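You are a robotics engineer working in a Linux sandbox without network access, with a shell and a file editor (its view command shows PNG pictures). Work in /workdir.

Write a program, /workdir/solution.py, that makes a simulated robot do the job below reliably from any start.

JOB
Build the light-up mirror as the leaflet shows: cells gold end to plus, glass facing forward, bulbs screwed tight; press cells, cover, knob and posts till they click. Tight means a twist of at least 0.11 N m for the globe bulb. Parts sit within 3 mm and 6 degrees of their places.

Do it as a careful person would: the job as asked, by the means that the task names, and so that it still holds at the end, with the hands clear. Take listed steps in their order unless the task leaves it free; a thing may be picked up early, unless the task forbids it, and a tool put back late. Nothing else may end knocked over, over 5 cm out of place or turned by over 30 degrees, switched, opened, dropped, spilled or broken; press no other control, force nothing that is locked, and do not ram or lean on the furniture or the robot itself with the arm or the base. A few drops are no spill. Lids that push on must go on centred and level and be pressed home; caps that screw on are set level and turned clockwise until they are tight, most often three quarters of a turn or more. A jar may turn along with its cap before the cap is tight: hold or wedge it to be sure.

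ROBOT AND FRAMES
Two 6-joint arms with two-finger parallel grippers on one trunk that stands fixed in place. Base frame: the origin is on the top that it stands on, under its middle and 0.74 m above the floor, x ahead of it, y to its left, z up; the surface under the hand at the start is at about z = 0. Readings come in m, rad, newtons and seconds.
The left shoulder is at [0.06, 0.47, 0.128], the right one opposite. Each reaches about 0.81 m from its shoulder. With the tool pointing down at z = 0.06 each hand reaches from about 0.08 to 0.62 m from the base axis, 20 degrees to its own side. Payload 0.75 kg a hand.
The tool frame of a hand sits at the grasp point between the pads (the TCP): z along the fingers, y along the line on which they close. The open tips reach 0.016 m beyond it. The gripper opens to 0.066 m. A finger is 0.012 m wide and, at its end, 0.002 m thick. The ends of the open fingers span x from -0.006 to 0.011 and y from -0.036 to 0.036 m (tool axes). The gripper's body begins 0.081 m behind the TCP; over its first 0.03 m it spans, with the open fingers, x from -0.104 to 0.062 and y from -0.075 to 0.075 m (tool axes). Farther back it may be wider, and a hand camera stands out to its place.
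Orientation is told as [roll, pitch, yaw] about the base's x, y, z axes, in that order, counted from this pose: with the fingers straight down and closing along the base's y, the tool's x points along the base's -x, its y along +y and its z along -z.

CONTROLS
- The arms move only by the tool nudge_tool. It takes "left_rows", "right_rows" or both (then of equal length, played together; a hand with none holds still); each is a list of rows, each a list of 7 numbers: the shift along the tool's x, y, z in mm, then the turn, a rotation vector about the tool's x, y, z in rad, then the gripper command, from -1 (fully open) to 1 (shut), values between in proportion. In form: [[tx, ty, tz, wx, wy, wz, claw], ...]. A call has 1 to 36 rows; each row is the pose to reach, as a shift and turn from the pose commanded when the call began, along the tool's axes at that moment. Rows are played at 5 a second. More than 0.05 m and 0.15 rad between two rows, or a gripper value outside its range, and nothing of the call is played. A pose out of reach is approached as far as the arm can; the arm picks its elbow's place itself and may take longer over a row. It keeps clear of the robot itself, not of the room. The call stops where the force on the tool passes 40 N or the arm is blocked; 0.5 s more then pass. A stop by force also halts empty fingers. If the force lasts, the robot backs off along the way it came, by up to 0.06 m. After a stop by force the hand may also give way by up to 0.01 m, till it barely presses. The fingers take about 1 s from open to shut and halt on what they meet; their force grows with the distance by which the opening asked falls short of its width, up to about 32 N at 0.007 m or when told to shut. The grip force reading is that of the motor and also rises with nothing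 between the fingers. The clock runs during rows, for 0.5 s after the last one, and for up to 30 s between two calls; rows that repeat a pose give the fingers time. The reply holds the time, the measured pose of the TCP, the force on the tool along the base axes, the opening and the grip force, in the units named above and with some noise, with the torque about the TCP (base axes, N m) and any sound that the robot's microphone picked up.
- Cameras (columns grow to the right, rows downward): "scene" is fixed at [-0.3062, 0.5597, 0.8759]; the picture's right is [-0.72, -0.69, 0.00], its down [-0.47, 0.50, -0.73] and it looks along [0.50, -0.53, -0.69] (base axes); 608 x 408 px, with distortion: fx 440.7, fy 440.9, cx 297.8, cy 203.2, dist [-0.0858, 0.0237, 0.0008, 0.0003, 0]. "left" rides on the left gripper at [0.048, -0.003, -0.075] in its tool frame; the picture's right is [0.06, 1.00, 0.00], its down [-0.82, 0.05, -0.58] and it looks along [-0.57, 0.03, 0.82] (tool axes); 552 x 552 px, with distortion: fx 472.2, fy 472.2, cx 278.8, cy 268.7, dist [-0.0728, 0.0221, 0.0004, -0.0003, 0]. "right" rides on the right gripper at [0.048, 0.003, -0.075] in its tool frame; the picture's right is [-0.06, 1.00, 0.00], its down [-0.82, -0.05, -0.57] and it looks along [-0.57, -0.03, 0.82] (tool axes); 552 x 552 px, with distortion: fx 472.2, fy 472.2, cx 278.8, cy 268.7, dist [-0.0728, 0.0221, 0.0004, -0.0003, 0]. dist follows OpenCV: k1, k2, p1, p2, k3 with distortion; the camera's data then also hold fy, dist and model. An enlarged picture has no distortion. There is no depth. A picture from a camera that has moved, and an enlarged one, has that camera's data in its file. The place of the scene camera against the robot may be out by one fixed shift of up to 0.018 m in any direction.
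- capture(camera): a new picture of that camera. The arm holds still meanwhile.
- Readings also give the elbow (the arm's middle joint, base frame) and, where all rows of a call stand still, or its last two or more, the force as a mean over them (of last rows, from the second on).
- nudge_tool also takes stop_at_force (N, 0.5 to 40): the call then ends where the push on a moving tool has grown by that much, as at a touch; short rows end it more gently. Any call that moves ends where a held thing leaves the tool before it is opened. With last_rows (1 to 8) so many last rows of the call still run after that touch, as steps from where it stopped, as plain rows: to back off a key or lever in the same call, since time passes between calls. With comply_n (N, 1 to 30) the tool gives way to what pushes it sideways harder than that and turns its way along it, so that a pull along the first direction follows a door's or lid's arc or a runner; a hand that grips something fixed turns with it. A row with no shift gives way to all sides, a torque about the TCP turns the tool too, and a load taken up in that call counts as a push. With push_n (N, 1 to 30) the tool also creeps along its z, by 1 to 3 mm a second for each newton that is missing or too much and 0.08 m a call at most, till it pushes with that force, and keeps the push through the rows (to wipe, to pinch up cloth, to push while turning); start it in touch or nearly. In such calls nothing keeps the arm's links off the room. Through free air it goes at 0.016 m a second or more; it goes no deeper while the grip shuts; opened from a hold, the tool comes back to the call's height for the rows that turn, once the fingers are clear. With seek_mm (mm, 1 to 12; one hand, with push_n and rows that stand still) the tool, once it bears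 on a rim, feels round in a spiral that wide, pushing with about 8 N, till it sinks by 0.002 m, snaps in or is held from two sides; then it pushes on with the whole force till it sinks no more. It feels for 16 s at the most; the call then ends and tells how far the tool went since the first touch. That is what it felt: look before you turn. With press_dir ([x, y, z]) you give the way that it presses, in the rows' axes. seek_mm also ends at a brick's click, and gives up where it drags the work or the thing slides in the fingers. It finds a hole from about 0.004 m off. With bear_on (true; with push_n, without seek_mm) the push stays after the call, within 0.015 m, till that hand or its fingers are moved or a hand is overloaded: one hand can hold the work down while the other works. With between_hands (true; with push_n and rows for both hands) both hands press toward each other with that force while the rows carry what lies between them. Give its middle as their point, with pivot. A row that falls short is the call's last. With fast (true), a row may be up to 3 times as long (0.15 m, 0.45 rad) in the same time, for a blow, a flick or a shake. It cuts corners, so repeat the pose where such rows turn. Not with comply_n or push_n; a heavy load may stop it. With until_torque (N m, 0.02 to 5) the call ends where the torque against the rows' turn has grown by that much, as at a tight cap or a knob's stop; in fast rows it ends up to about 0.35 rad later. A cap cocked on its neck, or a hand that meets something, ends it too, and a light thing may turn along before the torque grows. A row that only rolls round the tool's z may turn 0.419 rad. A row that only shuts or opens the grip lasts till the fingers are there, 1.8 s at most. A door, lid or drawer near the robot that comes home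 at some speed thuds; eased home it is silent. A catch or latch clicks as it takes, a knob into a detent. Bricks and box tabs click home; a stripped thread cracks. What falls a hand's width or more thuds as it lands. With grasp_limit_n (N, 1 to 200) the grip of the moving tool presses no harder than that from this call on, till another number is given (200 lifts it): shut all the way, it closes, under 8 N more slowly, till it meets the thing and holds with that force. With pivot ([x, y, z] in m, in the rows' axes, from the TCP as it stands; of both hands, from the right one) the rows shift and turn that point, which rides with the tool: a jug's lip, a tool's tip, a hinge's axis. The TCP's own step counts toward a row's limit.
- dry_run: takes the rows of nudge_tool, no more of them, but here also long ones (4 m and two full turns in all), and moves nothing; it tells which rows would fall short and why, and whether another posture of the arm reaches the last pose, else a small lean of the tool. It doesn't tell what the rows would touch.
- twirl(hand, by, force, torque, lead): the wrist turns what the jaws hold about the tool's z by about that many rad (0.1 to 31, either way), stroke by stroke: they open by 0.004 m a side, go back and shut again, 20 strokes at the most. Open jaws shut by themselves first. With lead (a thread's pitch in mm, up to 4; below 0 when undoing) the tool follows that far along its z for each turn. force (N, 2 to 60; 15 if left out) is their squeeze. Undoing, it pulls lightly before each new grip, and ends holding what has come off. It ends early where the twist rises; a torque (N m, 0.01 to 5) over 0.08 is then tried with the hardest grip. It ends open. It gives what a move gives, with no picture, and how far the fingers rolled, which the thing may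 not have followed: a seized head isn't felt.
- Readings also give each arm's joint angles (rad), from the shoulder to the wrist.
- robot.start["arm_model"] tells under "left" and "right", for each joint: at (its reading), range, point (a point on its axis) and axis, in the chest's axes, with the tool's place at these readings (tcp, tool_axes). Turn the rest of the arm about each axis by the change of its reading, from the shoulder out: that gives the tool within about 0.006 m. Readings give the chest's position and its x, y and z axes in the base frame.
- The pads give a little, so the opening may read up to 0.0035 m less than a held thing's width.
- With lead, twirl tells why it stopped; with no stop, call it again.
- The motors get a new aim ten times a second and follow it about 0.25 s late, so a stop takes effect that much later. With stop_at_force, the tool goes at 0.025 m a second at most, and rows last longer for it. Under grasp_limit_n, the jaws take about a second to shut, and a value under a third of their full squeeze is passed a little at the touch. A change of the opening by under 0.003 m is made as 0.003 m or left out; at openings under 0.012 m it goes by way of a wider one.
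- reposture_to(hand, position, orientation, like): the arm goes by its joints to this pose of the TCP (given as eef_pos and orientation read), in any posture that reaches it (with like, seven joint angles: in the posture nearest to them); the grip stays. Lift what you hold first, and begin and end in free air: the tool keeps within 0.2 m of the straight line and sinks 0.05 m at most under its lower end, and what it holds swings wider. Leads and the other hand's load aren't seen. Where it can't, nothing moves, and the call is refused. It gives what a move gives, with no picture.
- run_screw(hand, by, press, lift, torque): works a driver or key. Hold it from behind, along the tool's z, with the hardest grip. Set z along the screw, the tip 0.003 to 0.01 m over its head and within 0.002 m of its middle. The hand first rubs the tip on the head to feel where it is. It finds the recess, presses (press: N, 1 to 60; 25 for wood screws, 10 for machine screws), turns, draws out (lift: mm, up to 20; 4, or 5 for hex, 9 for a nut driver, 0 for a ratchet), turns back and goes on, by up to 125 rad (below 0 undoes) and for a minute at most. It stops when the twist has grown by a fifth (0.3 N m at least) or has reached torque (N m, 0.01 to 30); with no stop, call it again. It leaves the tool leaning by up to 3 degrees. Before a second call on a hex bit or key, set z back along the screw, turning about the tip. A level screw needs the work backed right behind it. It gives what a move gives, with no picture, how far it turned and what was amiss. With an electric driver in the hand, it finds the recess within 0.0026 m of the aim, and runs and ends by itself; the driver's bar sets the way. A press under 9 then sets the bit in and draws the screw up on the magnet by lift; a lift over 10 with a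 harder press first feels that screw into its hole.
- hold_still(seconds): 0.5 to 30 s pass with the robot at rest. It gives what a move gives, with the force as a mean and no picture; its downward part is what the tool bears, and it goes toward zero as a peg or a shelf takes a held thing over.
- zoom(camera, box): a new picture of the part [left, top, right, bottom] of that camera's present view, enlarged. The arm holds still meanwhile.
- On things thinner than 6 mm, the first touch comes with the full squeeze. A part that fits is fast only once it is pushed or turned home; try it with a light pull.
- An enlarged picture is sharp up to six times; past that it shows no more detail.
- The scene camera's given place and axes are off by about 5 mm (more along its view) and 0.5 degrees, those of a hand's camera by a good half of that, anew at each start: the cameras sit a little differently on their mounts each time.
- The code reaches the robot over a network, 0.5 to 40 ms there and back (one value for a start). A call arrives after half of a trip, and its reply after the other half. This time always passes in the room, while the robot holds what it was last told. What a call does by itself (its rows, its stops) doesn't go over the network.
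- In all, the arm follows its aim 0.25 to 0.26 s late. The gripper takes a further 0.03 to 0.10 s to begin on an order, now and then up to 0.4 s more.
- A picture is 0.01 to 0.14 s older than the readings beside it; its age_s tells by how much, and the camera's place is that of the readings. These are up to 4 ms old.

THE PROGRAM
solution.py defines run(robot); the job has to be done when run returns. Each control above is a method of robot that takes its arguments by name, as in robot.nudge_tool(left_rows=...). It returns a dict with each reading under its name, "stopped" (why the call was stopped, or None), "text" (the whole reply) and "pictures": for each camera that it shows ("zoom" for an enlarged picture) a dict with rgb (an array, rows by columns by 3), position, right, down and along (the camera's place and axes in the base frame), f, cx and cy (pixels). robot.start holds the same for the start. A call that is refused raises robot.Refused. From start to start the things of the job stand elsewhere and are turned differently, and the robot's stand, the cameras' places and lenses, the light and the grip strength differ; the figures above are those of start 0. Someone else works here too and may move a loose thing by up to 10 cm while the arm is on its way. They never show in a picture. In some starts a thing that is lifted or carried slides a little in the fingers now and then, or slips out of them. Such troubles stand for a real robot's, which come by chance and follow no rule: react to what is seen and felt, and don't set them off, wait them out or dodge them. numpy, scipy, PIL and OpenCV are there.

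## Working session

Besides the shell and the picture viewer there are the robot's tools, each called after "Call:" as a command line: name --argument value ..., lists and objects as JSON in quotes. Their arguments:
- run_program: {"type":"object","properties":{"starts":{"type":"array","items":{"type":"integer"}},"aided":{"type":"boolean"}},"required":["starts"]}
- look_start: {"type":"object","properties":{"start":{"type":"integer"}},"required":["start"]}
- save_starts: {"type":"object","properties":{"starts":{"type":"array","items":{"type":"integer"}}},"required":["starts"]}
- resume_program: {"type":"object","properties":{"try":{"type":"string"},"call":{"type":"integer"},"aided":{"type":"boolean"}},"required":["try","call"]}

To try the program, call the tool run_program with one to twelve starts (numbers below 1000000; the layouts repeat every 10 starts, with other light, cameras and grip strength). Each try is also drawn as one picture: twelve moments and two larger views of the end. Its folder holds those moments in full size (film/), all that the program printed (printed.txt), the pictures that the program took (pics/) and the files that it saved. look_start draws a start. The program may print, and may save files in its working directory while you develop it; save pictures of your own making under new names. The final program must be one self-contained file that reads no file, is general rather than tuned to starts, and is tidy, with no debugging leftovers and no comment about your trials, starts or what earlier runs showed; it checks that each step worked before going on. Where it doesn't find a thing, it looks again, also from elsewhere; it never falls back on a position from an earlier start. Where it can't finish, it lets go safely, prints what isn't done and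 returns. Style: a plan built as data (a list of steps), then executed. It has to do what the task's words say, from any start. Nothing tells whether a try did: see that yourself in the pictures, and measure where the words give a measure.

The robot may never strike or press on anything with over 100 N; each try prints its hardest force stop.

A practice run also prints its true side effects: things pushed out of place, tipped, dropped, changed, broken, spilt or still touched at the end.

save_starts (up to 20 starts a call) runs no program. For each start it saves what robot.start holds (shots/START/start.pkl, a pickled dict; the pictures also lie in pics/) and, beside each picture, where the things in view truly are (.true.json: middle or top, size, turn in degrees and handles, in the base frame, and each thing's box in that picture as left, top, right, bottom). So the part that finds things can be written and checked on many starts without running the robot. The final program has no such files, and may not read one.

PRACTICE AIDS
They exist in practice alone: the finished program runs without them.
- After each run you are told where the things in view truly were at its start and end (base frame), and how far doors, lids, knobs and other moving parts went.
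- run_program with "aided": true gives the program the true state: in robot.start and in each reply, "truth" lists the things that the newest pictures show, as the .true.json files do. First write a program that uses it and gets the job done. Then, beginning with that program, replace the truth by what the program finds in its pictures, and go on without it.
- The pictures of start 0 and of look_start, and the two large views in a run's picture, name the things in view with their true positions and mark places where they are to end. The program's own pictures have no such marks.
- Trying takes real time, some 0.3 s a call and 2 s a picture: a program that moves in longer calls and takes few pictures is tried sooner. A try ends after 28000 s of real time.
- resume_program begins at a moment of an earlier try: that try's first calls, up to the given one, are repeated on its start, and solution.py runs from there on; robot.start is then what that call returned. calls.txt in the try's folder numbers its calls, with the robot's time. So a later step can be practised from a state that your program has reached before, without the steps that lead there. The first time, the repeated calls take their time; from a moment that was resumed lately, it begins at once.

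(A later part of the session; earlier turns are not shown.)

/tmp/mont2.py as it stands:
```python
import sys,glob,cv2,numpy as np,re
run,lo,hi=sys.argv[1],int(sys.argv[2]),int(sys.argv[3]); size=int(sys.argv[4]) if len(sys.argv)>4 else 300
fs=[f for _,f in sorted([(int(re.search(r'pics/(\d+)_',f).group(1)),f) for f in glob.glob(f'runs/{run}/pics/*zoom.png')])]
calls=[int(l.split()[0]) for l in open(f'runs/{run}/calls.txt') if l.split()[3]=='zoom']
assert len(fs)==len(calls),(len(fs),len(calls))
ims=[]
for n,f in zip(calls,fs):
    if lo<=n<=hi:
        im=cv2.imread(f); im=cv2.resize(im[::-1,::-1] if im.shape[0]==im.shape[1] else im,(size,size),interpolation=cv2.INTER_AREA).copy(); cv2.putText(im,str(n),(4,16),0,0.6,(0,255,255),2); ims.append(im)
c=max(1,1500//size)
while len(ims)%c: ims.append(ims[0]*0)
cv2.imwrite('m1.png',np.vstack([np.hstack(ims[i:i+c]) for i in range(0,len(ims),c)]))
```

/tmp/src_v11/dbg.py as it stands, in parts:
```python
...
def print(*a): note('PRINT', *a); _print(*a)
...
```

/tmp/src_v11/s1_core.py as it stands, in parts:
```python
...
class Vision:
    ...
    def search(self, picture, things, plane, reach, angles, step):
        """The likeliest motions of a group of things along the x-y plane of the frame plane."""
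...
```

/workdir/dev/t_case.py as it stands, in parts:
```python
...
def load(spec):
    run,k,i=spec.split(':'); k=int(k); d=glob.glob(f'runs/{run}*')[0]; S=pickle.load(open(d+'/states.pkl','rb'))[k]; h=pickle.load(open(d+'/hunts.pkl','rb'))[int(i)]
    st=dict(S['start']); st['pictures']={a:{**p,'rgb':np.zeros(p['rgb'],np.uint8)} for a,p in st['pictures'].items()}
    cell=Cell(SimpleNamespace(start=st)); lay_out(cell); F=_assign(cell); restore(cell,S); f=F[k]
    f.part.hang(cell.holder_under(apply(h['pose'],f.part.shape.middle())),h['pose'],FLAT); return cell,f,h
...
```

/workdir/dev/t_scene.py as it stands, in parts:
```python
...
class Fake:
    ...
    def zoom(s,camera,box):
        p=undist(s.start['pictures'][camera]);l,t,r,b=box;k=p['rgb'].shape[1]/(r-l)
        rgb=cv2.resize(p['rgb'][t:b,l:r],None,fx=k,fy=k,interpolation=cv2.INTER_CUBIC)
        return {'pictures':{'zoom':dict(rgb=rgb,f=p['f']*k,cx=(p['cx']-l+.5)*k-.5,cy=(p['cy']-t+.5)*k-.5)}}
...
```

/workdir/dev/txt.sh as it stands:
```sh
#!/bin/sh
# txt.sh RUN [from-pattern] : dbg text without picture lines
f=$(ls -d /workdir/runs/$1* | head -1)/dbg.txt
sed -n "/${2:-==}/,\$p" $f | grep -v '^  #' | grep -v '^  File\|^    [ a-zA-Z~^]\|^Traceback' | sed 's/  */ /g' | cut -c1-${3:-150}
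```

View /workdir/m1.png

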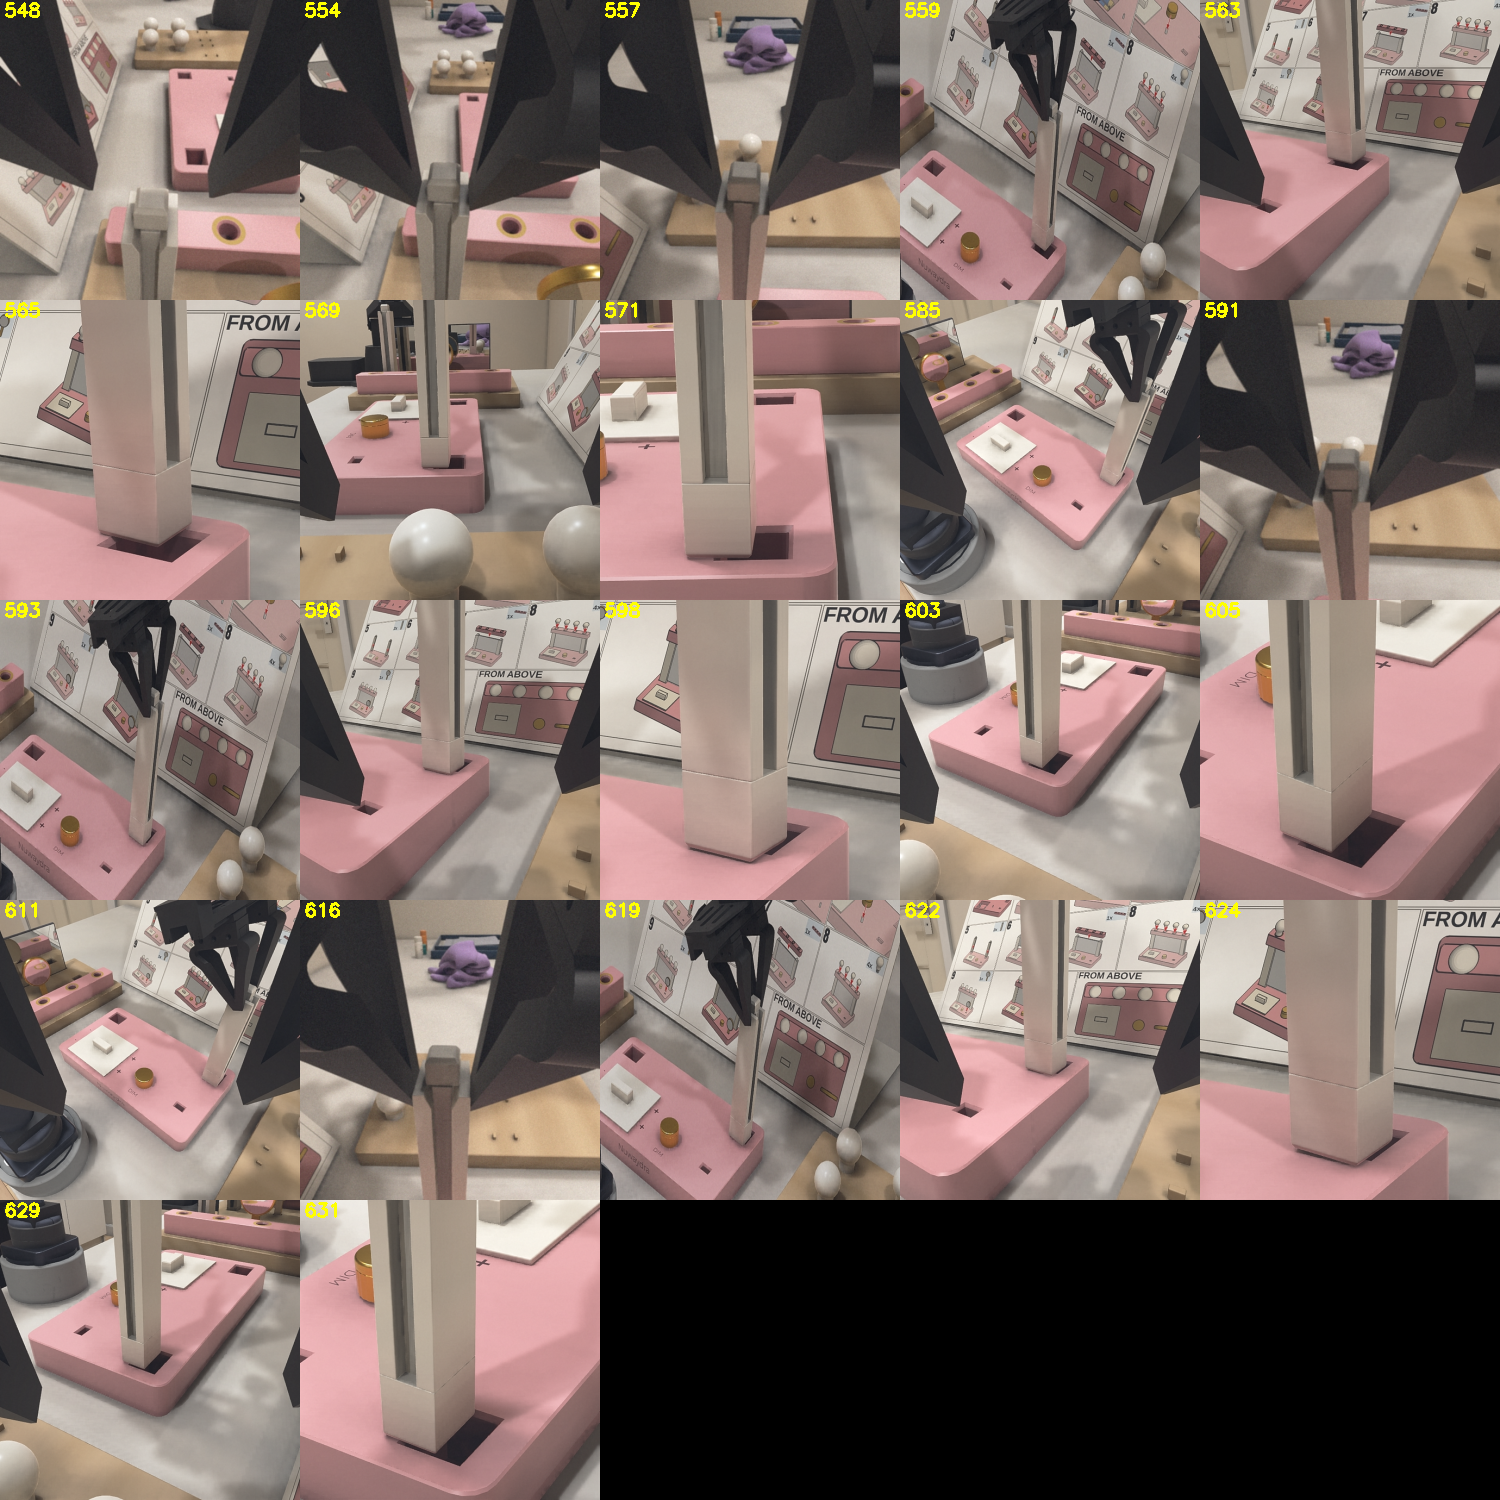

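```bash
cd /workdir; cat > src/only.py <<'EOF'


def only(robot): return range(8)
EOF
sh build.sh src/dbg.py src/only.py; sh dev/txt.sh 032_start78 '== 4 post' 150 | head -16; grep -A14 '== 4 post' runs/032_start78/dbg.txt | grep '#' | cut -c1-130; sed -n '/^class Vision/,/^class Hunt/p' src/s1_core.py
```

```text
== 4 post press call 279 474.3
grasp left 18/18 3.15 40 [ 0. 0.1 130.4 117.6 117.6 -18.6] [ 45. -100. 6. 0. 0. 0.]
 steady [-0.5 0.95 -3.02] [-1.15 5.11 4.54 -1.6 0.68 -2.17]
 steady [-1.44 0.36 -1.61] [ 5.34 -0.45 4.49 -5.51 -0.31 7.09]
 steady [-0.11 0.63 -0.57] [-1.45 -2.35 3.98 -0.13 -3.05 -2.41]
fetch miss [-0.05 0.87 -0.89]
at grasp [-0.2 0.88 0.55]
held 19.1 [-0.1 2.2 -0.2 0.3 0.1 -0. ]
held 19.1 [-0.2 1.7 0.1 0.1 0.1 -0. ]
held 19.1 [-0.1 0.5 -0.2 -0.3 0.1 -0.1]
held 19.1 [-0.1 1.6 -0.9 0. 0. -0.1]
 steady [ 0.88 0.98 -2.15] [-0.16 4.8 -2.59 -3.17 3.14 -1.48]
 steady [ 1.74 1.16 -1.53] [ -0.14 7.8 -10.37 -6.21 9.07 0.78]
 steady [-0.78 0.56 -0.91] [-1.37 -4.21 10.62 4.48 -6.09 -2.31]
 steady [-0.52 1.18 -0.88] [-0.3 -1.38 4.75 0.92 0.03 0.07]
 steady [-0.2 1.01 1.24] [ 1.27 -0.78 -3.38 -2.78 6.47 0.48]
  #70 l  plinth:1210/0.80/0.98 bulb t:601/0.98/1.00 frame :99/1.00/1.00 cover:364/0.91/1.00 knob:159/0.84/0.37 bulb:61/0.88/0.90 b
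  #71 l  plinth:995/0.88/1.00 bulb t:421/0.78/1.00 frame :144/1.00/1.00 cover:25/1.00/1.00! bulb:75/0.92/0.99 bulb:61/0.84/1.00 bu
  #72 l  plinth:162/0.76/1.00 bulb t:236/0.89/1.00 frame :143/1.00/1.00 bulb:63/0.90/1.00 bulb:49/0.80/1.00 bulb:63/0.91/1.00 bulb
  #73 l  plinth:214/1.00/0.81 bulb t:731/0.98/1.00 post:1327/0.87/1.00
  #74 s  plinth:1635/0.99/1.00 bulb t:274/0.97/1.00 frame :247/1.00/1.00 cover:700/0.90/1.00 knob:242/0.76/0.50 bulb:134/0.85/0.89
  #75 r  plinth:1482/0.80/1.00 bulb t:220/1.00/1.00 post:1326/0.98/1.00
class Vision:
    """Takes pictures and corrects the belief by them."""

    def __init__(self, cell):
        self.cell, self.belief, self.arms, self.things = cell, cell.belief, cell.arms, cell.things

    def snap(self, camera, focus=None, span=None):
        """A picture of the whole view, or of about span mm round the point focus."""
        low, high = np.zeros(2), camera.size
        if focus is not None:
            point = apply(inverse(camera.pose), focus)
            share = np.clip(span * camera.focal / max(point[2], 1) / camera.size.min(), 0.2, 1)
            middle = point[:2] / max(point[2], 1) * camera.focal + camera.centre
            size = np.round(camera.size * share)
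            low = np.clip(np.round(middle - size / 2), 0, camera.size - size)
            high = low + size
        self.cell.come_to_rest()
        reply = self.cell.call("zoom", camera=camera.name, box=[int(v) for v in (*low, *high)])
        return Picture(camera, reply["pictures"]["zoom"])

    def _in_view(self, picture, thing, place, point_sets):
        """For each set of points of a thing at that place: which are in the picture and not hidden."""
        camera = picture.camera.pose
        points = apply(place, np.vstack(point_sets))
        local = apply(inverse(camera), points)
        free = (local[:, 2] > 30) & picture.shows(picture.project(local))
        bodies = [(place if t is thing else t.pose, t.shape.solids) for t in self.things if t.known or t is thing]
        bodies += [body for arm in self.arms if thing in self.things for body in arm.bodies(picture.camera)]
        free[free] = unhidden(camera[:3, 3], points[free], bodies)
        return split_like(point_sets, free)

    def visible(self, picture, thing, place):
        """A mask of the visible points of a thing's outline, and the rows and columns of its spots of each colour."""
        points, _ = thing.shape.outline(apply(inverse(place), picture.camera.pose[:3, 3]))
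        outline, *masks = self._in_view(picture, thing, place, [points, *thing.shape.spots.values()])
        to_camera = inverse(picture.camera.pose) @ place
        return outline, {colour: tuple(picture.project(apply(to_camera, spots[mask])).astype(int).T[::-1])
                         for (colour, spots), mask in zip(thing.shape.spots.items(), masks) if mask.any()}

    def balance(self, picture, thing):
        """Learns the camera's colour cast from a thing that has been fitted to the picture."""
        for colour, pixels in self.visible(picture, thing, thing.pose)[1].items():
            picture.camera.casts += list(picture.layers[pixels][:, 1:] - COLOURS[colour][:2])
        picture.cast = np.median(picture.camera.casts, axis=0)

    @staticmethod
    def trace(picture, thing, place, mask):
        """World points, pixels, normals and pixel lengths of the masked points of an outline."""
        camera = picture.camera.pose
        points, directions = thing.shape.outline(apply(inverse(place), camera[:3, 3]))
        to_camera = inverse(camera) @ place
        pixels = picture.project(apply(to_camera, points[mask]))
        along = picture.project(apply(to_camera, points[mask] + 0.1 * directions[mask])) - pixels
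        length = norm(along, axis=1) + 1e-9
        normals = along[:, ::-1] * (-1, 1) / length[:, None]
        return apply(place, points[mask]), pixels, normals, length * 10 * thing.shape.step

    @staticmethod
    def _gradient(picture, points, normals):
        """Pixels that each world point moves along its normal, per world motion."""
        camera = picture.camera.pose
        local = apply(inverse(camera), points)
        pull = np.c_[normals, -(normals * local[:, :2]).sum(1) / local[:, 2]] * picture.focal / local[:, 2:]
        pull = pull @ camera[:3, :3].T
        return np.c_[pull, np.cross(points, pull)]

    def _solve(self, picture, prior, terms):
        """One step of the iterated filter. Returns the covariance that goes with the new mean."""
        count = len(prior)
        total, pull = np.zeros((count, count)), np.zeros(count)
        for thing, points, gradient, misses, weights in terms:
            relative = thing.locate()[1] - picture.camera.locate()[1]
            information = gradient.T @ (gradient * weights[:, None])
            to_world = adjoint(pose(points.mean(0)))
            floor = to_world @ np.diag(spread(0.08, 0.08) ** 2) @ to_world.T
            temper = np.linalg.inv(np.eye(6) + information @ floor)
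            total += relative.T @ temper @ information @ relative
            pull += relative.T @ temper @ gradient.T @ (weights * misses)
        cov = np.linalg.solve(np.eye(count) + self.belief.cov @ total, self.belief.cov)
        self.belief.mean = prior + cov @ (pull + total @ (self.belief.mean - prior))
        return (cov + cov.T) / 2

    def _align(self, picture, things, prior, widest):
        """Draws the outlines onto the picture's edges, within an ever narrower band."""
        cov, masks, bands = self.belief.cov, {}, {}
        for turn in range(9):
            terms = []
            for thing in things:
                place, jacobian = thing.locate()
                if turn in (0, 4):
                    masks[thing] = self.visible(picture, thing, place)[0]
                if masks[thing].sum() < 8:
                    continue
                points, pixels, normals, lengths = self.trace(picture, thing, place, masks[thing])
                gradient = self._gradient(picture, points, normals)
                if thing not in bands:
                    relative = jacobian - picture.camera.locate()[1]
                    doubt = (gradient @ (relative @ self.belief.cov @ relative.T) * gradient).sum(1)
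                    bands[thing] = np.clip(1.3 * np.sqrt(doubt.mean()), 1.5, widest)
                band = bands[thing] ** max(0, 1 - turn / 7)
                offsets, strengths = picture.edges(pixels, normals, int(2.5 * band) + 1)
                shares = strengths * np.exp(-0.5 * (offsets / band) ** 2)
                trust = shares.sum(1) / (shares.sum(1) + 0.01)
                misses = (shares * offsets).sum(1) / (shares.sum(1) + 1e-12)
                terms.append((thing, points, gradient, misses, trust * (lengths / 4).clip(0, 1) / (4 * band ** 2)))
            cov = self._solve(picture, prior, terms)
        return cov

    def judge(self, picture, thing):
        place = thing.pose
        outline, spots = self.visible(picture, thing, place)
        if outline.sum() < 8:
            return Sight()
        _, pixels, normals, lengths = self.trace(picture, thing, place, outline)
        offsets, strengths = picture.edges(pixels, normals, 2)
        slack = max(1.3, 0.4 * np.percentile(lengths, 80) / thing.shape.step)
        hits = ((abs(offsets) < slack) & (strengths > 0)).any(1)
        matches = [match for colour, pixels in spots.items() for match in picture.colour_map(colour)[pixels]]
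        return Sight(lengths.sum(), lengths @ hits / lengths.sum(), np.mean(matches) if len(matches) > 3 else 1.0)

    def fit(self, picture, things=None, start=None, widest=14):
        """Corrects the belief by the things that the picture bears out, and tells how well it shows each."""
        things = [t for t in things or self.things if t.known]
        prior, sights = self.belief.mean.copy(), {}
        things = [t for t in things if self.visible(picture, t, t.pose)[0].sum() >= 8]
        while things:
            self.belief.mean = (prior if start is None else start).copy()
            cov = self._align(picture, things, prior, widest)
            sights.update({t: self.judge(picture, t) for t in things})
            if all(sights[t].good for t in things):
                self.belief.cov = cov
                break
            things = [t for t in things if sights[t].good]
            self.belief.mean = prior.copy()
        return defaultdict(Sight, sights)

    def look(self, camera, focus=None, span=None):
        return self.fit(self.snap(camera, focus, span))

    def search(self, picture, things, plane, reach, angles, step):
        """The likeliest motions of a group of things along the x-y plane of the frame plane."""
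        slack = step * picture.focal / max(apply(inverse(picture.camera.pose), plane[:3, 3])[2], 60)
        colours = sorted({colour for thing in things for colour in thing.shape.spots})
        maps = picture.maps(slack, colours)
        shifts = grid(reach, step)
        found = []
        for angle in angles:
            motion = plane @ turned(Z, angle) @ inverse(plane)
            probes = self.probes(picture, [(thing, motion @ thing.pose) for thing in things], colours)
            scores = picture.scores(maps, probes, shifts @ plane[:3, :3].T) / max(probes[:, 4].sum(), 1)
            for _ in range(2 if len(angles) > 1 else 4):
                best = scores.argmax()
                found.append((scores[best], plane @ pose(shifts[best], Z * angle) @ inverse(plane)))
                scores[norm(shifts - shifts[best], axis=1) < 4 * step] = 0
        return [motion for _, motion in sorted(found, key=first, reverse=True)]

    def probes(self, picture, placed, colours, others=()):
        """A thinned set of the points that things would show at these places, behind other bodies:
        rows of world point, number of its map and weight. The weights sum to the pixels of outline in view."""
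        eye = picture.camera.pose[:3, 3]
        bodies = [(place, thing.shape.solids) for thing, place in placed] + list(others)
        edges, spots = [], [np.zeros((0, 5))]
        for thing, place in placed:
            sets = [thing.shape.outline(apply(inverse(place), eye))[0], *thing.shape.spots.values()]
            masks = split_like(sets, unhidden(eye, apply(place, np.vstack(sets)), bodies))
            points, _, normals, lengths = self.trace(picture, thing, place, masks[0])
            edges.append(np.c_[points, np.round(np.arctan2(*normals.T[::-1]) * 8 / np.pi) % 8, lengths])
            for colour, own, mask in zip(thing.shape.spots, sets[1:], masks[1:]):
                spots.append(np.c_[apply(place, own), np.tile((8 + colours.index(colour), 1), (len(own), 1))][mask])
        edges, spots = np.vstack(edges), np.vstack(spots)
        probes = []
        for group, count, share in ((edges, 170, 0.65), (spots, 50, 0.35)):
            group = group[::len(group) // count + 1]
            probes.append(np.c_[group[:, :4], group[:, 4] * share * edges[:, 4].sum() / max(group[:, 4].sum(), 1)])
        return np.vstack(probes)

    def _mean_for(self, picture, things, motion):
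        """The likeliest errors with which the things would appear as if they had made that motion."""
        prior = self.belief.mean.copy()
        to_camera = inverse(picture.camera.pose) @ motion
        marks = {t: t.shape.corners()[::len(t.shape.corners()) // 16 + 1] for t in things}
        aims = {t: picture.project(apply(to_camera @ t.pose, marks[t])) for t in things}
        for _ in range(4):
            terms = []
            for thing in things:
                points = apply(thing.pose, marks[thing])
                misses = aims[thing] - picture.project(apply(inverse(picture.camera.pose), points))
                points, normals = points.repeat(2, 0), np.tile(np.eye(2), (len(points), 1))
                weights = picture.shows(aims[thing]).repeat(2) / 4.0
                terms.append((thing, points, self._gradient(picture, points, normals), misses.ravel(), weights))
            self._solve(picture, prior, terms)
        mean, self.belief.mean = self.belief.mean, prior
        return mean

    def remember(self, thing):
        """A function that brings back what is believed now, with the present place of thing."""
        mean, cov, anchor, parent = self.belief.mean.copy(), self.belief.cov.copy(), thing.link.anchor, thing.parent

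        def bring_back():
            self.belief.mean, self.belief.cov, thing.link.anchor, thing.parent = mean.copy(), cov.copy(), anchor, parent
        return bring_back

    def acquire(self, picture, things, plane, reach, angles, step, deviation=None, bar=0.0):
        """Searches for a group of things and tells the quality of the match, or 0 if none is above bar.
        With a deviation (in the axes of plane), the first of them is taken to have moved;
        without, the miss is put down to the errors of arm and camera."""
        chief, place, was_known = things[0], things[0].pose, [t.known for t in things]
        for thing in things:
            thing.known = True
        undo, results = self.remember(chief), []
        tried = [apply(place, chief.shape.corners())] if bar else []
        for motion in self.search(picture, things, plane, reach, angles, step):
            marks = apply(motion @ place, chief.shape.corners())
            if len(tried) == 4 or any(abs(marks - other).max() < 1.5 * step for other in tried):
                continue
            tried.append(marks)
            if deviation is None:
                sights = self.fit(picture, things, self._mean_for(picture, things, motion), widest=7)
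            else:
                chief.hang(chief.parent, motion @ place, deviation, motion @ plane)
                sights = self.fit(picture, things, widest=7)
            if sights[chief].good:
                quality = np.average([sights[t].quality for t in things], weights=[sights[t].length for t in things])
                results += [(quality, self.remember(chief))] if quality > bar else []
            undo()
        if not results:
            for thing, known in zip(things, was_known):
                thing.known = known
        quality, adopt = max(results, key=first, default=(0, undo))
        adopt()
        return quality

    def follow(self, picture, thing, plane):
        """Fits the picture. If it shows thing poorly, tries whether that has slid along the y of plane,
        and then whether it has moved in that plane in any way."""
        sights = self.fit(picture)
        searches = (0.85, (0, 24), np.zeros(1), 1), (0.68, 20, np.arange(-24, 25, 3) * DEG, 2.5)
        for enough, reach, angles, doubt in searches:
            old, undo = sights[thing], self.remember(thing)
            if old.length < 40 or old.edges > enough:
                break
            self.acquire(picture, [thing], plane, reach, angles, 2, doubt * SLIDE, max(0.5, old.quality + 0.08))
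            new = self.judge(picture, thing)
            if new.quality > 0.5 and new.length * (new.edges - 0.3) > 1.2 * old.length * (old.edges - 0.3):
                sights[thing] = new
            else:
                undo()
        return sights


class Hunt:
```

Call:
run_program --starts '[98]'

```text
start 98: the program ran to its end; ended at 1047 s after 583 calls; force stops 0; side effects: none; picture: runs/039_start98/film.png
truly, at the start (base frame, m): mirror panel middle [0.183, 0.333, 0.066], turned -2.0 degrees; bulb rail middle [0.178, 0.209, 0.04], turned -2.0 degrees; round magnifier middle [0.18, 0.271, 0.055], turned -2.0 degrees; blue cell middle [0.163, -0.231, 0.031], turned -89.0 degrees; blue cell middle [0.165, -0.317, 0.031], turned -89.0 degrees; battery cover middle [0.089, -0.24, 0.033], turned -89.0 degrees; dimmer knob middle [0.091, -0.33, 0.031], turned -89.0 degrees; grooved post middle [0.095, 0.274, 0.084], turned -92.0 degrees; grooved post middle [0.265, 0.268, 0.084], turned -92.0 degrees; globe bulb middle [0.222, -0.232, 0.035], turned -89.0 degrees; globe bulb middle [0.224, -0.312, 0.035], turned -89.0 degrees; globe bulb middle [0.282, -0.231, 0.035], turned -89.0 degrees; globe bulb middle [0.284, -0.311, 0.035], turned -89.0 degrees; bulb holder middle [0.178, -0.273, 0.014], turned -89.0 degrees; frame holder middle [0.18, 0.271, 0.012], turned -92.0 degrees
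truly, at the end (base frame, m): mirror panel middle [0.221, -0.001, 0.09], turned -90.0 degrees; bulb rail middle [0.22, 0.0, 0.166], turned -90.0 degrees; round magnifier middle [0.18, 0.271, 0.055], turned -2.0 degrees; battery cover middle [0.15, 0.061, 0.035], turned -90.0 degrees; dimmer knob middle [0.145, -0.031, 0.039], turned -90.0 degrees; grooved post middle [0.22, 0.1, 0.084], turned -90.0 degrees; grooved post middle [0.221, -0.1, 0.084], turned -89.0 degrees; globe bulb middle [0.223, -0.232, 0.035], turned -87.0 degrees; globe bulb middle [0.224, -0.312, 0.035], turned -89.0 degrees; globe bulb middle [0.282, -0.231, 0.035], turned -89.0 degrees; globe bulb middle [0.284, -0.311, 0.035], turned -89.0 degrees; frame holder middle [0.18, 0.271, 0.012], turned -92.0 degrees; bulb holder middle [0.178, -0.273, 0.014], turned -89.0 degrees; mirror leaflet middle [0.436, 0.007, 0.133], turned -91.0 degrees
cell: the right arm was stopped
the mirror is built
real 1105 pics 143
```

```bash
cd /workdir; sh dev/txt.sh 039_start98 '== 1' 150 | grep -v 'steady\| down\|^press' | head -40; grep -A40 '== 4 post' runs/039_start98/dbg.txt | grep '#' | cut -c1-60 | head -9; grep -n "^SLIDE" src/*.py
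```

```text
== 1 cell press call 104 199.3
grasp right 0/0 1.19 36 [ 0. 2.5 12. 127.3 -127.3 -0. ] [-40.5 62. 15. 0. 0. 0. ]
fetch miss [-0.04 -1.13 0.8 ]
at grasp [ 0.65 -0.34 -0.25]
held 16.6 [-0.1 -0.5 -0.3 -0.1 -0.1 -0.2]
 ! 121 nudge_tool {'stopped': 'stopped in row 9 (right hand): the held thing left the tool; the commanded pose is now the measured one'}
<run_path>.Trouble: the right arm was stopped

PRINT cell: the right arm was stopped
== 1 cell press call 121 233.6
hunt cell 0.75 [([ 211.2, -217.5, 30.7, 0. , 0. , 0. ]), ([ 210.3, -217.7, 30.1, -2. , -0. , 2. ]), ([ 211.1, -215.8, 30.6, -0. , 0.5, -179.1])]
hunted cell 0 0.82 [ 211.8 -217.2 29.7 -1.1 -0. 0. ] nests [np.float64(0.18)] 0
grasp right 1/0 3.67 36 [ 0. 20.5 12. 127.3 -127.3 -0. ] [-40.5 62. 15. 0. 0. 0. ]
fetch miss [-0.02 -0.2 -1.1 ]
at grasp [0.18 0.62 0.9 ]
held 16.6 [ 0.2 0.4 0.3 -0.6 -0.1 0.7]
held 16.6 [ 0.1 0.4 0.4 -0.6 -0.1 0.7]
held 16.6 [ 0.1 0.6 0.4 -0. -0.1 0.6]
held 16.6 [ 0.1 0.8 0.2 -0.4 -0.1 0.6]
hover [-0.37 -0.15 26.71 -0.62 -0.16 26.6 ]
held 16.6 [ 0.1 0.7 -0.3 -0.5 -0.1 0.4]
lowered [ 0.06 0.33 2.95 -0.37 0.32 3.8 ]
left [-0.2 1.1 1.1 0.5 -0. 0.2]
 ! 222 nudge_tool {'heard': 'snap'}
== 2 cover press call 225 471.7
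grasp right 0/0 0.37 30 [ 0. 2.5 26. 127.3 -127.3 0. ] [-25. 62. 24. 0. 0. 0.]
fetch miss [-0.1 0.06 0.21]
at grasp [0.01 1.07 0.63]
held 10.7 [ 0. 0.1 0.2 -0.4 0.2 -0.3]
held 10.7 [ 0. 0.1 0.2 -0.5 0.2 -0.2]
held 10.7 [-0. 0.2 0.1 0.3 0.4 0. ]
held 10.7 [-0.2 -0.5 -0.6 0.1 -0.4 0. ]
hover [ 0.12 -0.33 9.15 0.29 -0.32 9.02]
 ! 263 nudge_tool {'heard': 'snap'}
left [-0.2 -0.1 0. 0.1 -0.1 -0. ]
== 3 knob press call 272 546.5
grasp right 15/15 2.88 44 [ 0. 5.3 18. 119.3 -119.3 15.7] [-30. -30. 30.5 0. 0. 0. ]
fetch miss [-0.19 -0.4 -1.14]
at grasp [-0.49 -0.39 1.42]
held 25.0 [-0.2 -0.2 0.8 0.4 0.2 -0.1]
  #84 l  plinth:1218/0.75/0.98 bulb t:640/0.92/1.00 frame :9
  #85 l  plinth:889/0.85/1.00 bulb t:407/0.84/1.00 frame :13
  #86 l  plinth:117/0.74/0.95 bulb t:228/0.92/1.00 frame :14
  #87 l  plinth:212/1.00/1.00 bulb t:682/1.00/1.00 post:1385
  #88 s  plinth:1569/0.86/1.00 bulb t:216/0.98/0.97 frame :2
  #89 r  plinth:1503/0.81/1.00 bulb t:202/1.00/1.00 post:133
  #90 r  plinth:1482/0.83/1.00 post:1707/0.93/1.00
  #91 r  plinth:1201/0.89/0.97 bulb t:318/1.00/1.00 frame :3
  #92 r  plinth:1774/0.94/1.00 frame :505/1.00/1.00 cover:94
src/s1_core.py:331:SLIDE = spread((1, 1, 0.15), (0.15, 0.15, 1))      # a small slide along the x-y plane
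```

```bash
cd /workdir; python - <<'EOF'
import cv2,numpy as np,pickle,glob,re,json
L={e['n']:e for e in pickle.load(open('runs/039_start98/log.pkl','rb'))}
run='038_start98'
fs=[f for _,f in sorted([(int(re.search(r'pics/(\d+)_',f).group(1)),f) for f in glob.glob(f'runs/{run}/pics/*zoom.png')])]
calls=[int(l.split()[0]) for l in open(f'runs/{run}/calls.txt') if l.split()[3]=='zoom']
F=dict(zip(calls,fs))
def a(n):
    im=cv2.imread(F[n]);print(n,{k:v for k,v in json.load(open(F[n][:-3]+'json')).items() if k in('position','along')});return cv2.resize(im[::-1,::-1] if im.shape[0]==im.shape[1] else im,(390,390))
def b(n):
    im=cv2.imdecode(L[n]['raw'],1)[...,::-1];print('b',n,L[n]['pose'][:3,3].round(),L[n]['pose'][:3,2].round(3));return cv2.resize(im[::-1,::-1] if im.shape[0]==im.shape[1] else im,(390,390))
cv2.imwrite('m1.png',np.vstack([np.hstack([a(n) for n in (548,554,557,563)]),np.hstack([b(n) for n in (85,86,87,89)])]))
EOF
```

```text
548 {'position': [0.2618, 0.3355, 0.2398], 'along': [0.024, -0.8214, -0.5699]}
554 {'position': [0.2615, 0.3383, 0.2253], 'along': [0.0242, -0.8167, -0.5766]}
557 {'position': [0.2203, -0.0279, 0.2405], 'along': [0.0088, -0.8142, -0.5805]}
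563 {'position': [0.0698, -0.2231, 0.1133], 'along': [0.8457, 0.4243, -0.3235]}
b 85 [267. 340. 241.] [ 0.009 -0.803 -0.596]
b 86 [266. 342. 229.] [ 0.008 -0.798 -0.602]
b 87 [221. -28. 237.] [ 0.052 -0.785 -0.617]
b 89 [  67. -209.  112.] [ 0.794  0.524 -0.308]
```

View /workdir/m1.png

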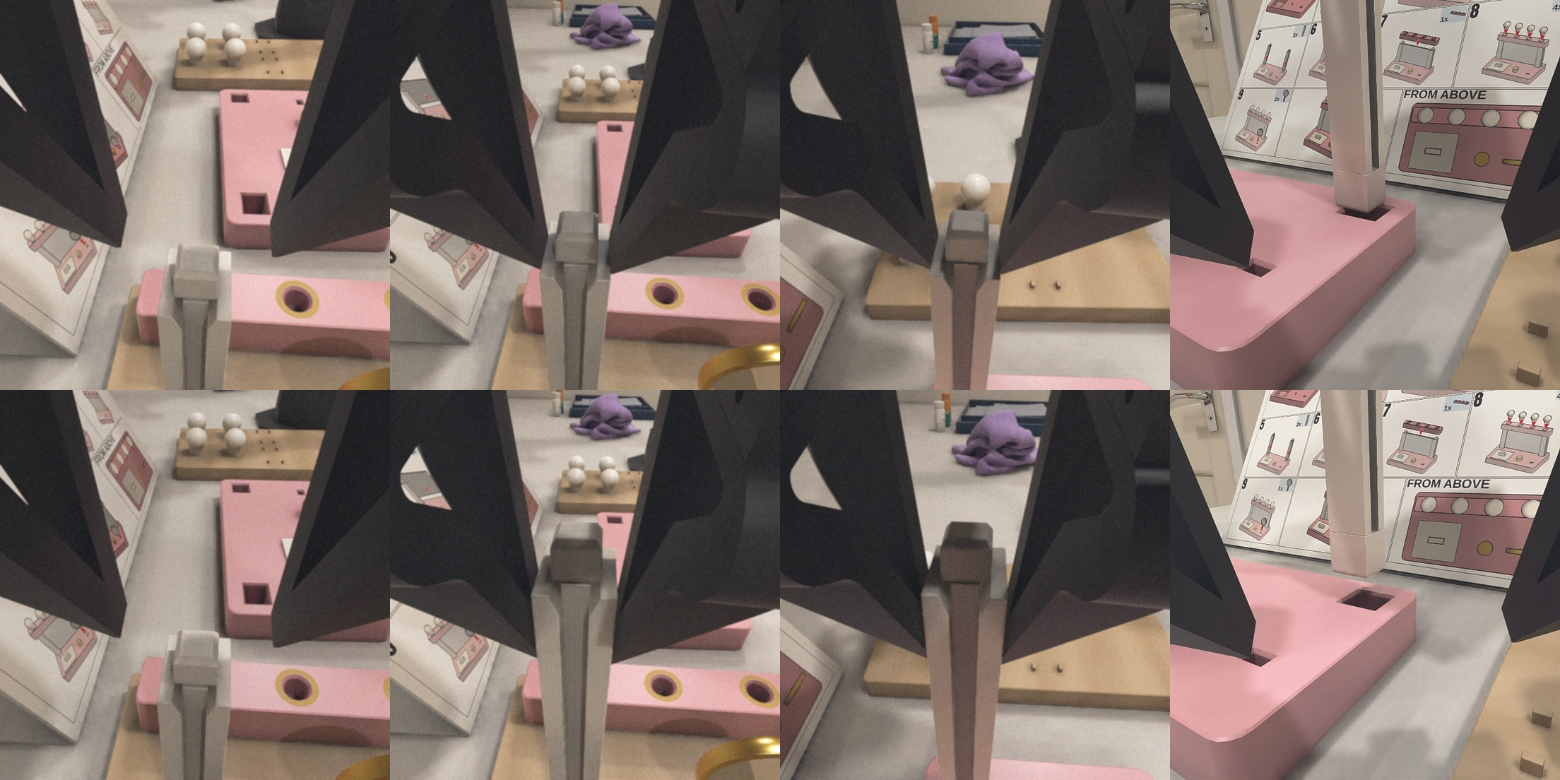

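```bash
cd /workdir; awk '$4=="zoom" && $1>660 && $1<1500{printf "%s ",$1}' runs/038_start98/calls.txt; python /tmp/mont2.py 038_start98 660 900 214
```

```text
662 667 669 672 674 678 680 690 700 708 712 713 718 723 727 744 754 757 762 772 778 781 784 787 790 794 796 799 808 819 821 826 831 838 841 843 846 848 850 854 855 856 862 863 879 883 885 888 892 893 915 919 923 925 928 930 932 936 938 940 950 955 964 973 977 979 983 985 987 991 993 995 1000 1001 1004 1005 1009 1010 1015 1020 1021 1026 1028 1031 1033 1041 1044 1046 1050 1051 1055 1056 1064 1069 1071 1074 1075 1080 1082 1090 1093 1095 1099 1100 1103 1105 1113 1118 1119 1122 1123 1126 1127 1135 1139 1141 1144 1145 1148 1150 1155 1159 1161 1164 1166 1169 1171 1179 1182 1183 1186 1188 1192 1193 1201 1204 1206 1209 1211 1214 1216 1224 1231 1236 1241 1244 1247 1250 1251 1254 1257 1260 1261 1264 1267 1270 1273 1278 1282 1286 1290 1296 1300 1302 1305 1307 1309 1313 1314 1315 1318 1319 1334 1338 1340 1342 1348 1349 1368 1375 1382 1385 1388 1389 1390 1395 1399 1400 1404 1406 1410 1414 1416 1417 1421 1423 1434 1438 1440 1442 1445 1446 1458 1462 1464 1466 1469 1470 1482 1486 1488 1489 1493 1494 
```

View /workdir/m1.png

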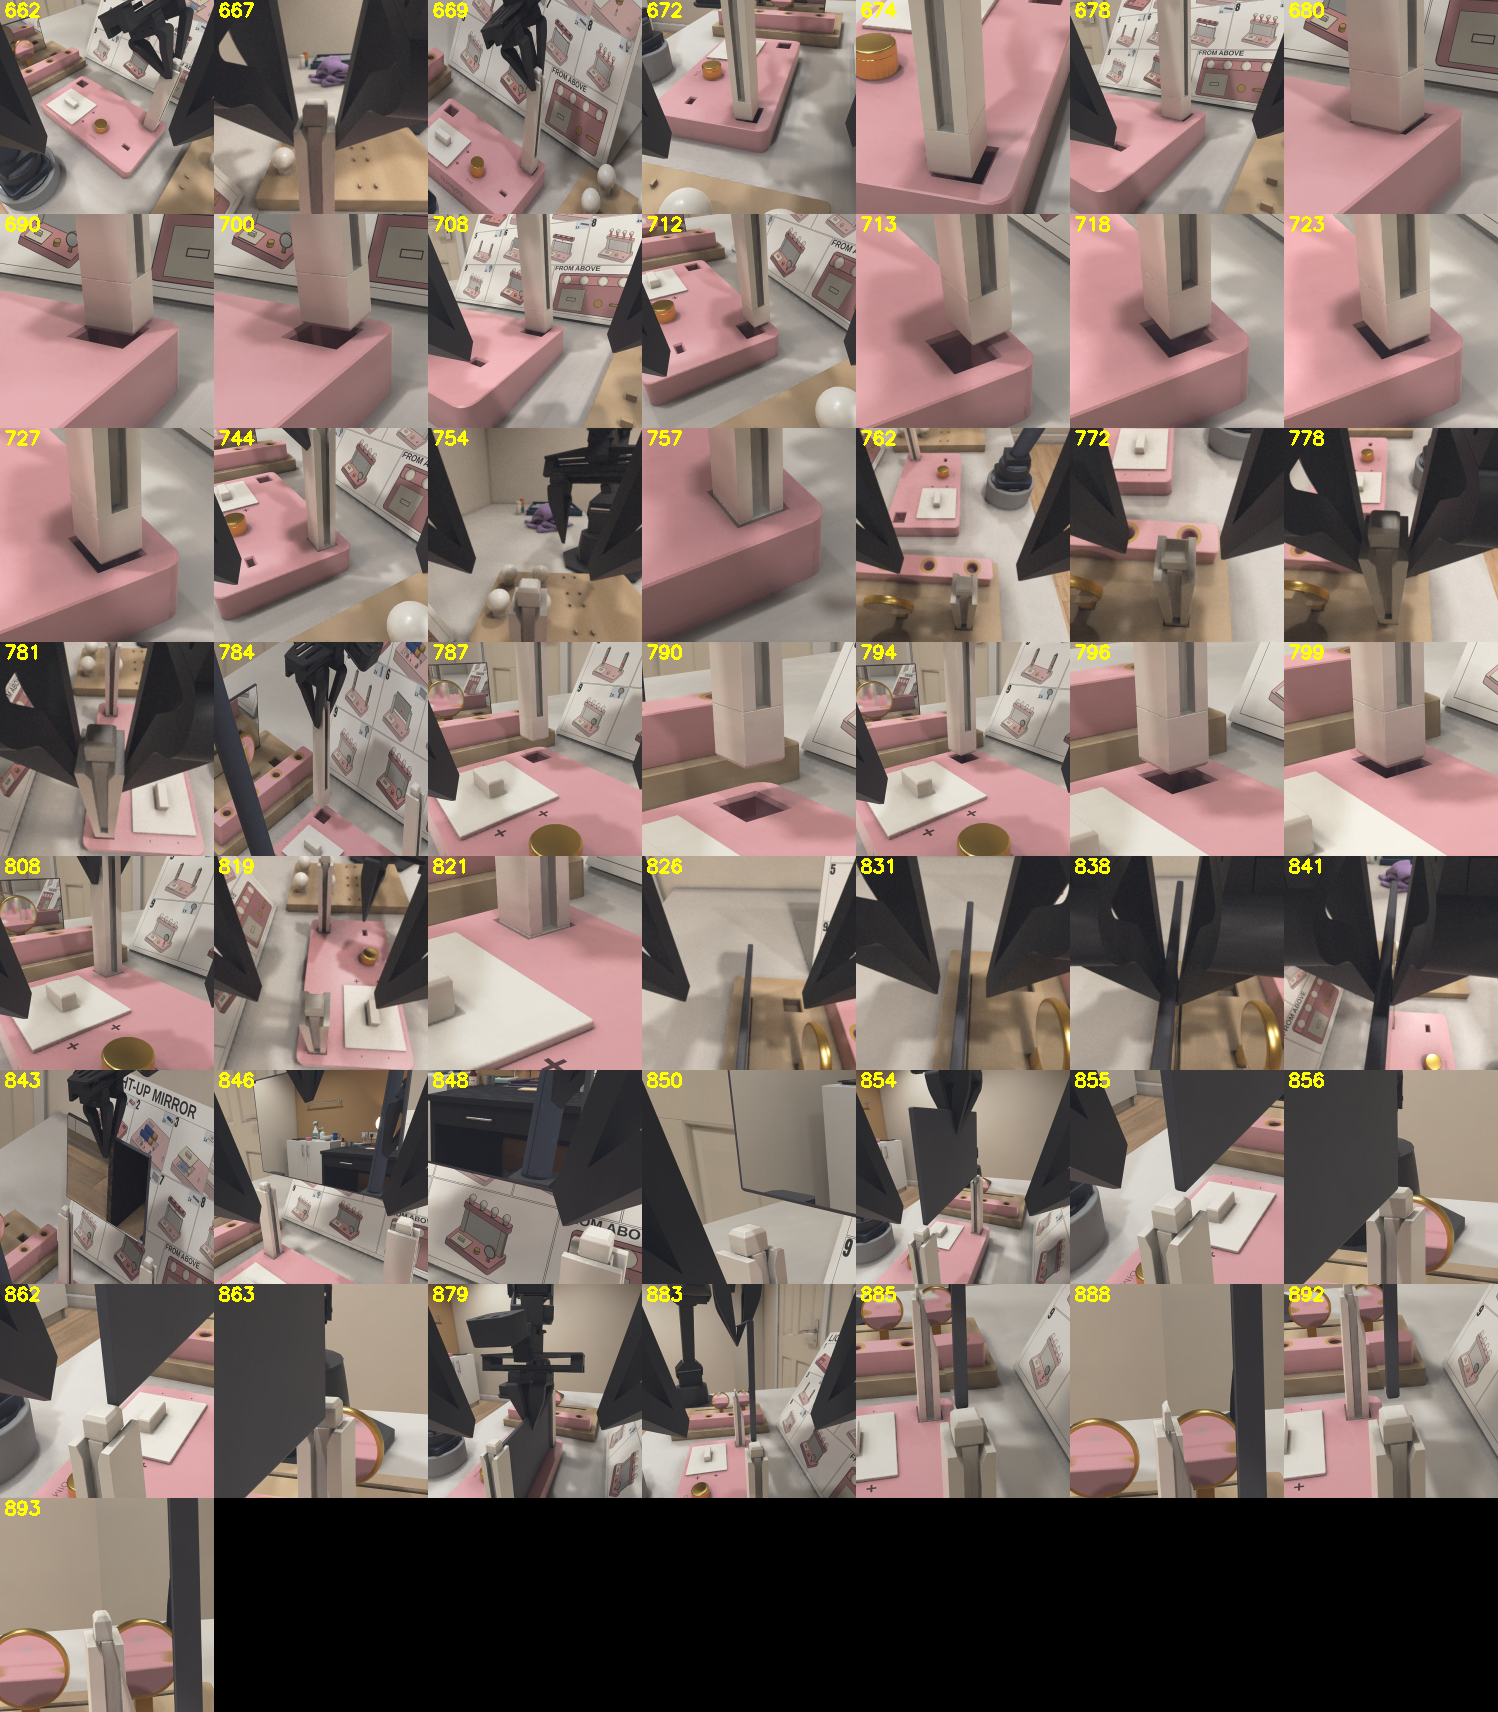

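```bash
cd /workdir; python /tmp/mont2.py 038_start98 854 965 300; sed -n '855,925p' runs/038_start98/calls.txt | awk '{printf "%s:%s:%s ", $1,$2,substr($4,1,1)}'
```

```text
855:2126.9:z 856:2127.4:z 857:2131.5:n 858:2135.0:n 859:2138.6:n 860:2139.6:h 861:2140.6:h 862:2140.6:z 863:2141.1:z 864:2142.5:n 865:2143.7:n 866:2145.4:n 867:2147.1:n 868:2148.7:n 869:2150.2:n 870:2151.7:n 871:2153.2:n 872:2154.8:n 873:2156.3:n 874:2157.6:n 875:2158.8:n 876:2159.9:n 877:2160.8:n 878:2161.8:h 879:2161.8:z 880:2168.4:n 881:2171.1:n 882:2172.1:h 883:2172.1:z 884:2175.5:h 885:2175.5:z 886:2177.0:h 887:2178.0:h 888:2178.0:z 889:2181.8:n 890:2182.8:h 891:2183.8:h 892:2183.9:z 893:2184.5:z 894:2185.9:n 895:2187.0:n 896:2188.1:n 897:2189.3:n 898:2190.4:n 899:2191.5:n 900:2192.7:n 901:2193.8:n 902:2194.9:n 903:2196.1:n 904:2197.2:n 905:2198.3:n 906:2199.4:n 907:2200.6:n 908:2201.7:n 909:2202.8:n 910:2204.0:n 911:2205.1:n 912:2206.2:n 913:2207.1:n 914:2208.2:h 915:2208.2:z 916:2211.1:n 917:2215.9:n 918:2216.9:h 919:2216.9:z 920:2225.6:n 921:2228.8:n 922:2229.8:h 923:2229.8:z 924:2231.4:h 925:2231.4:z 
```

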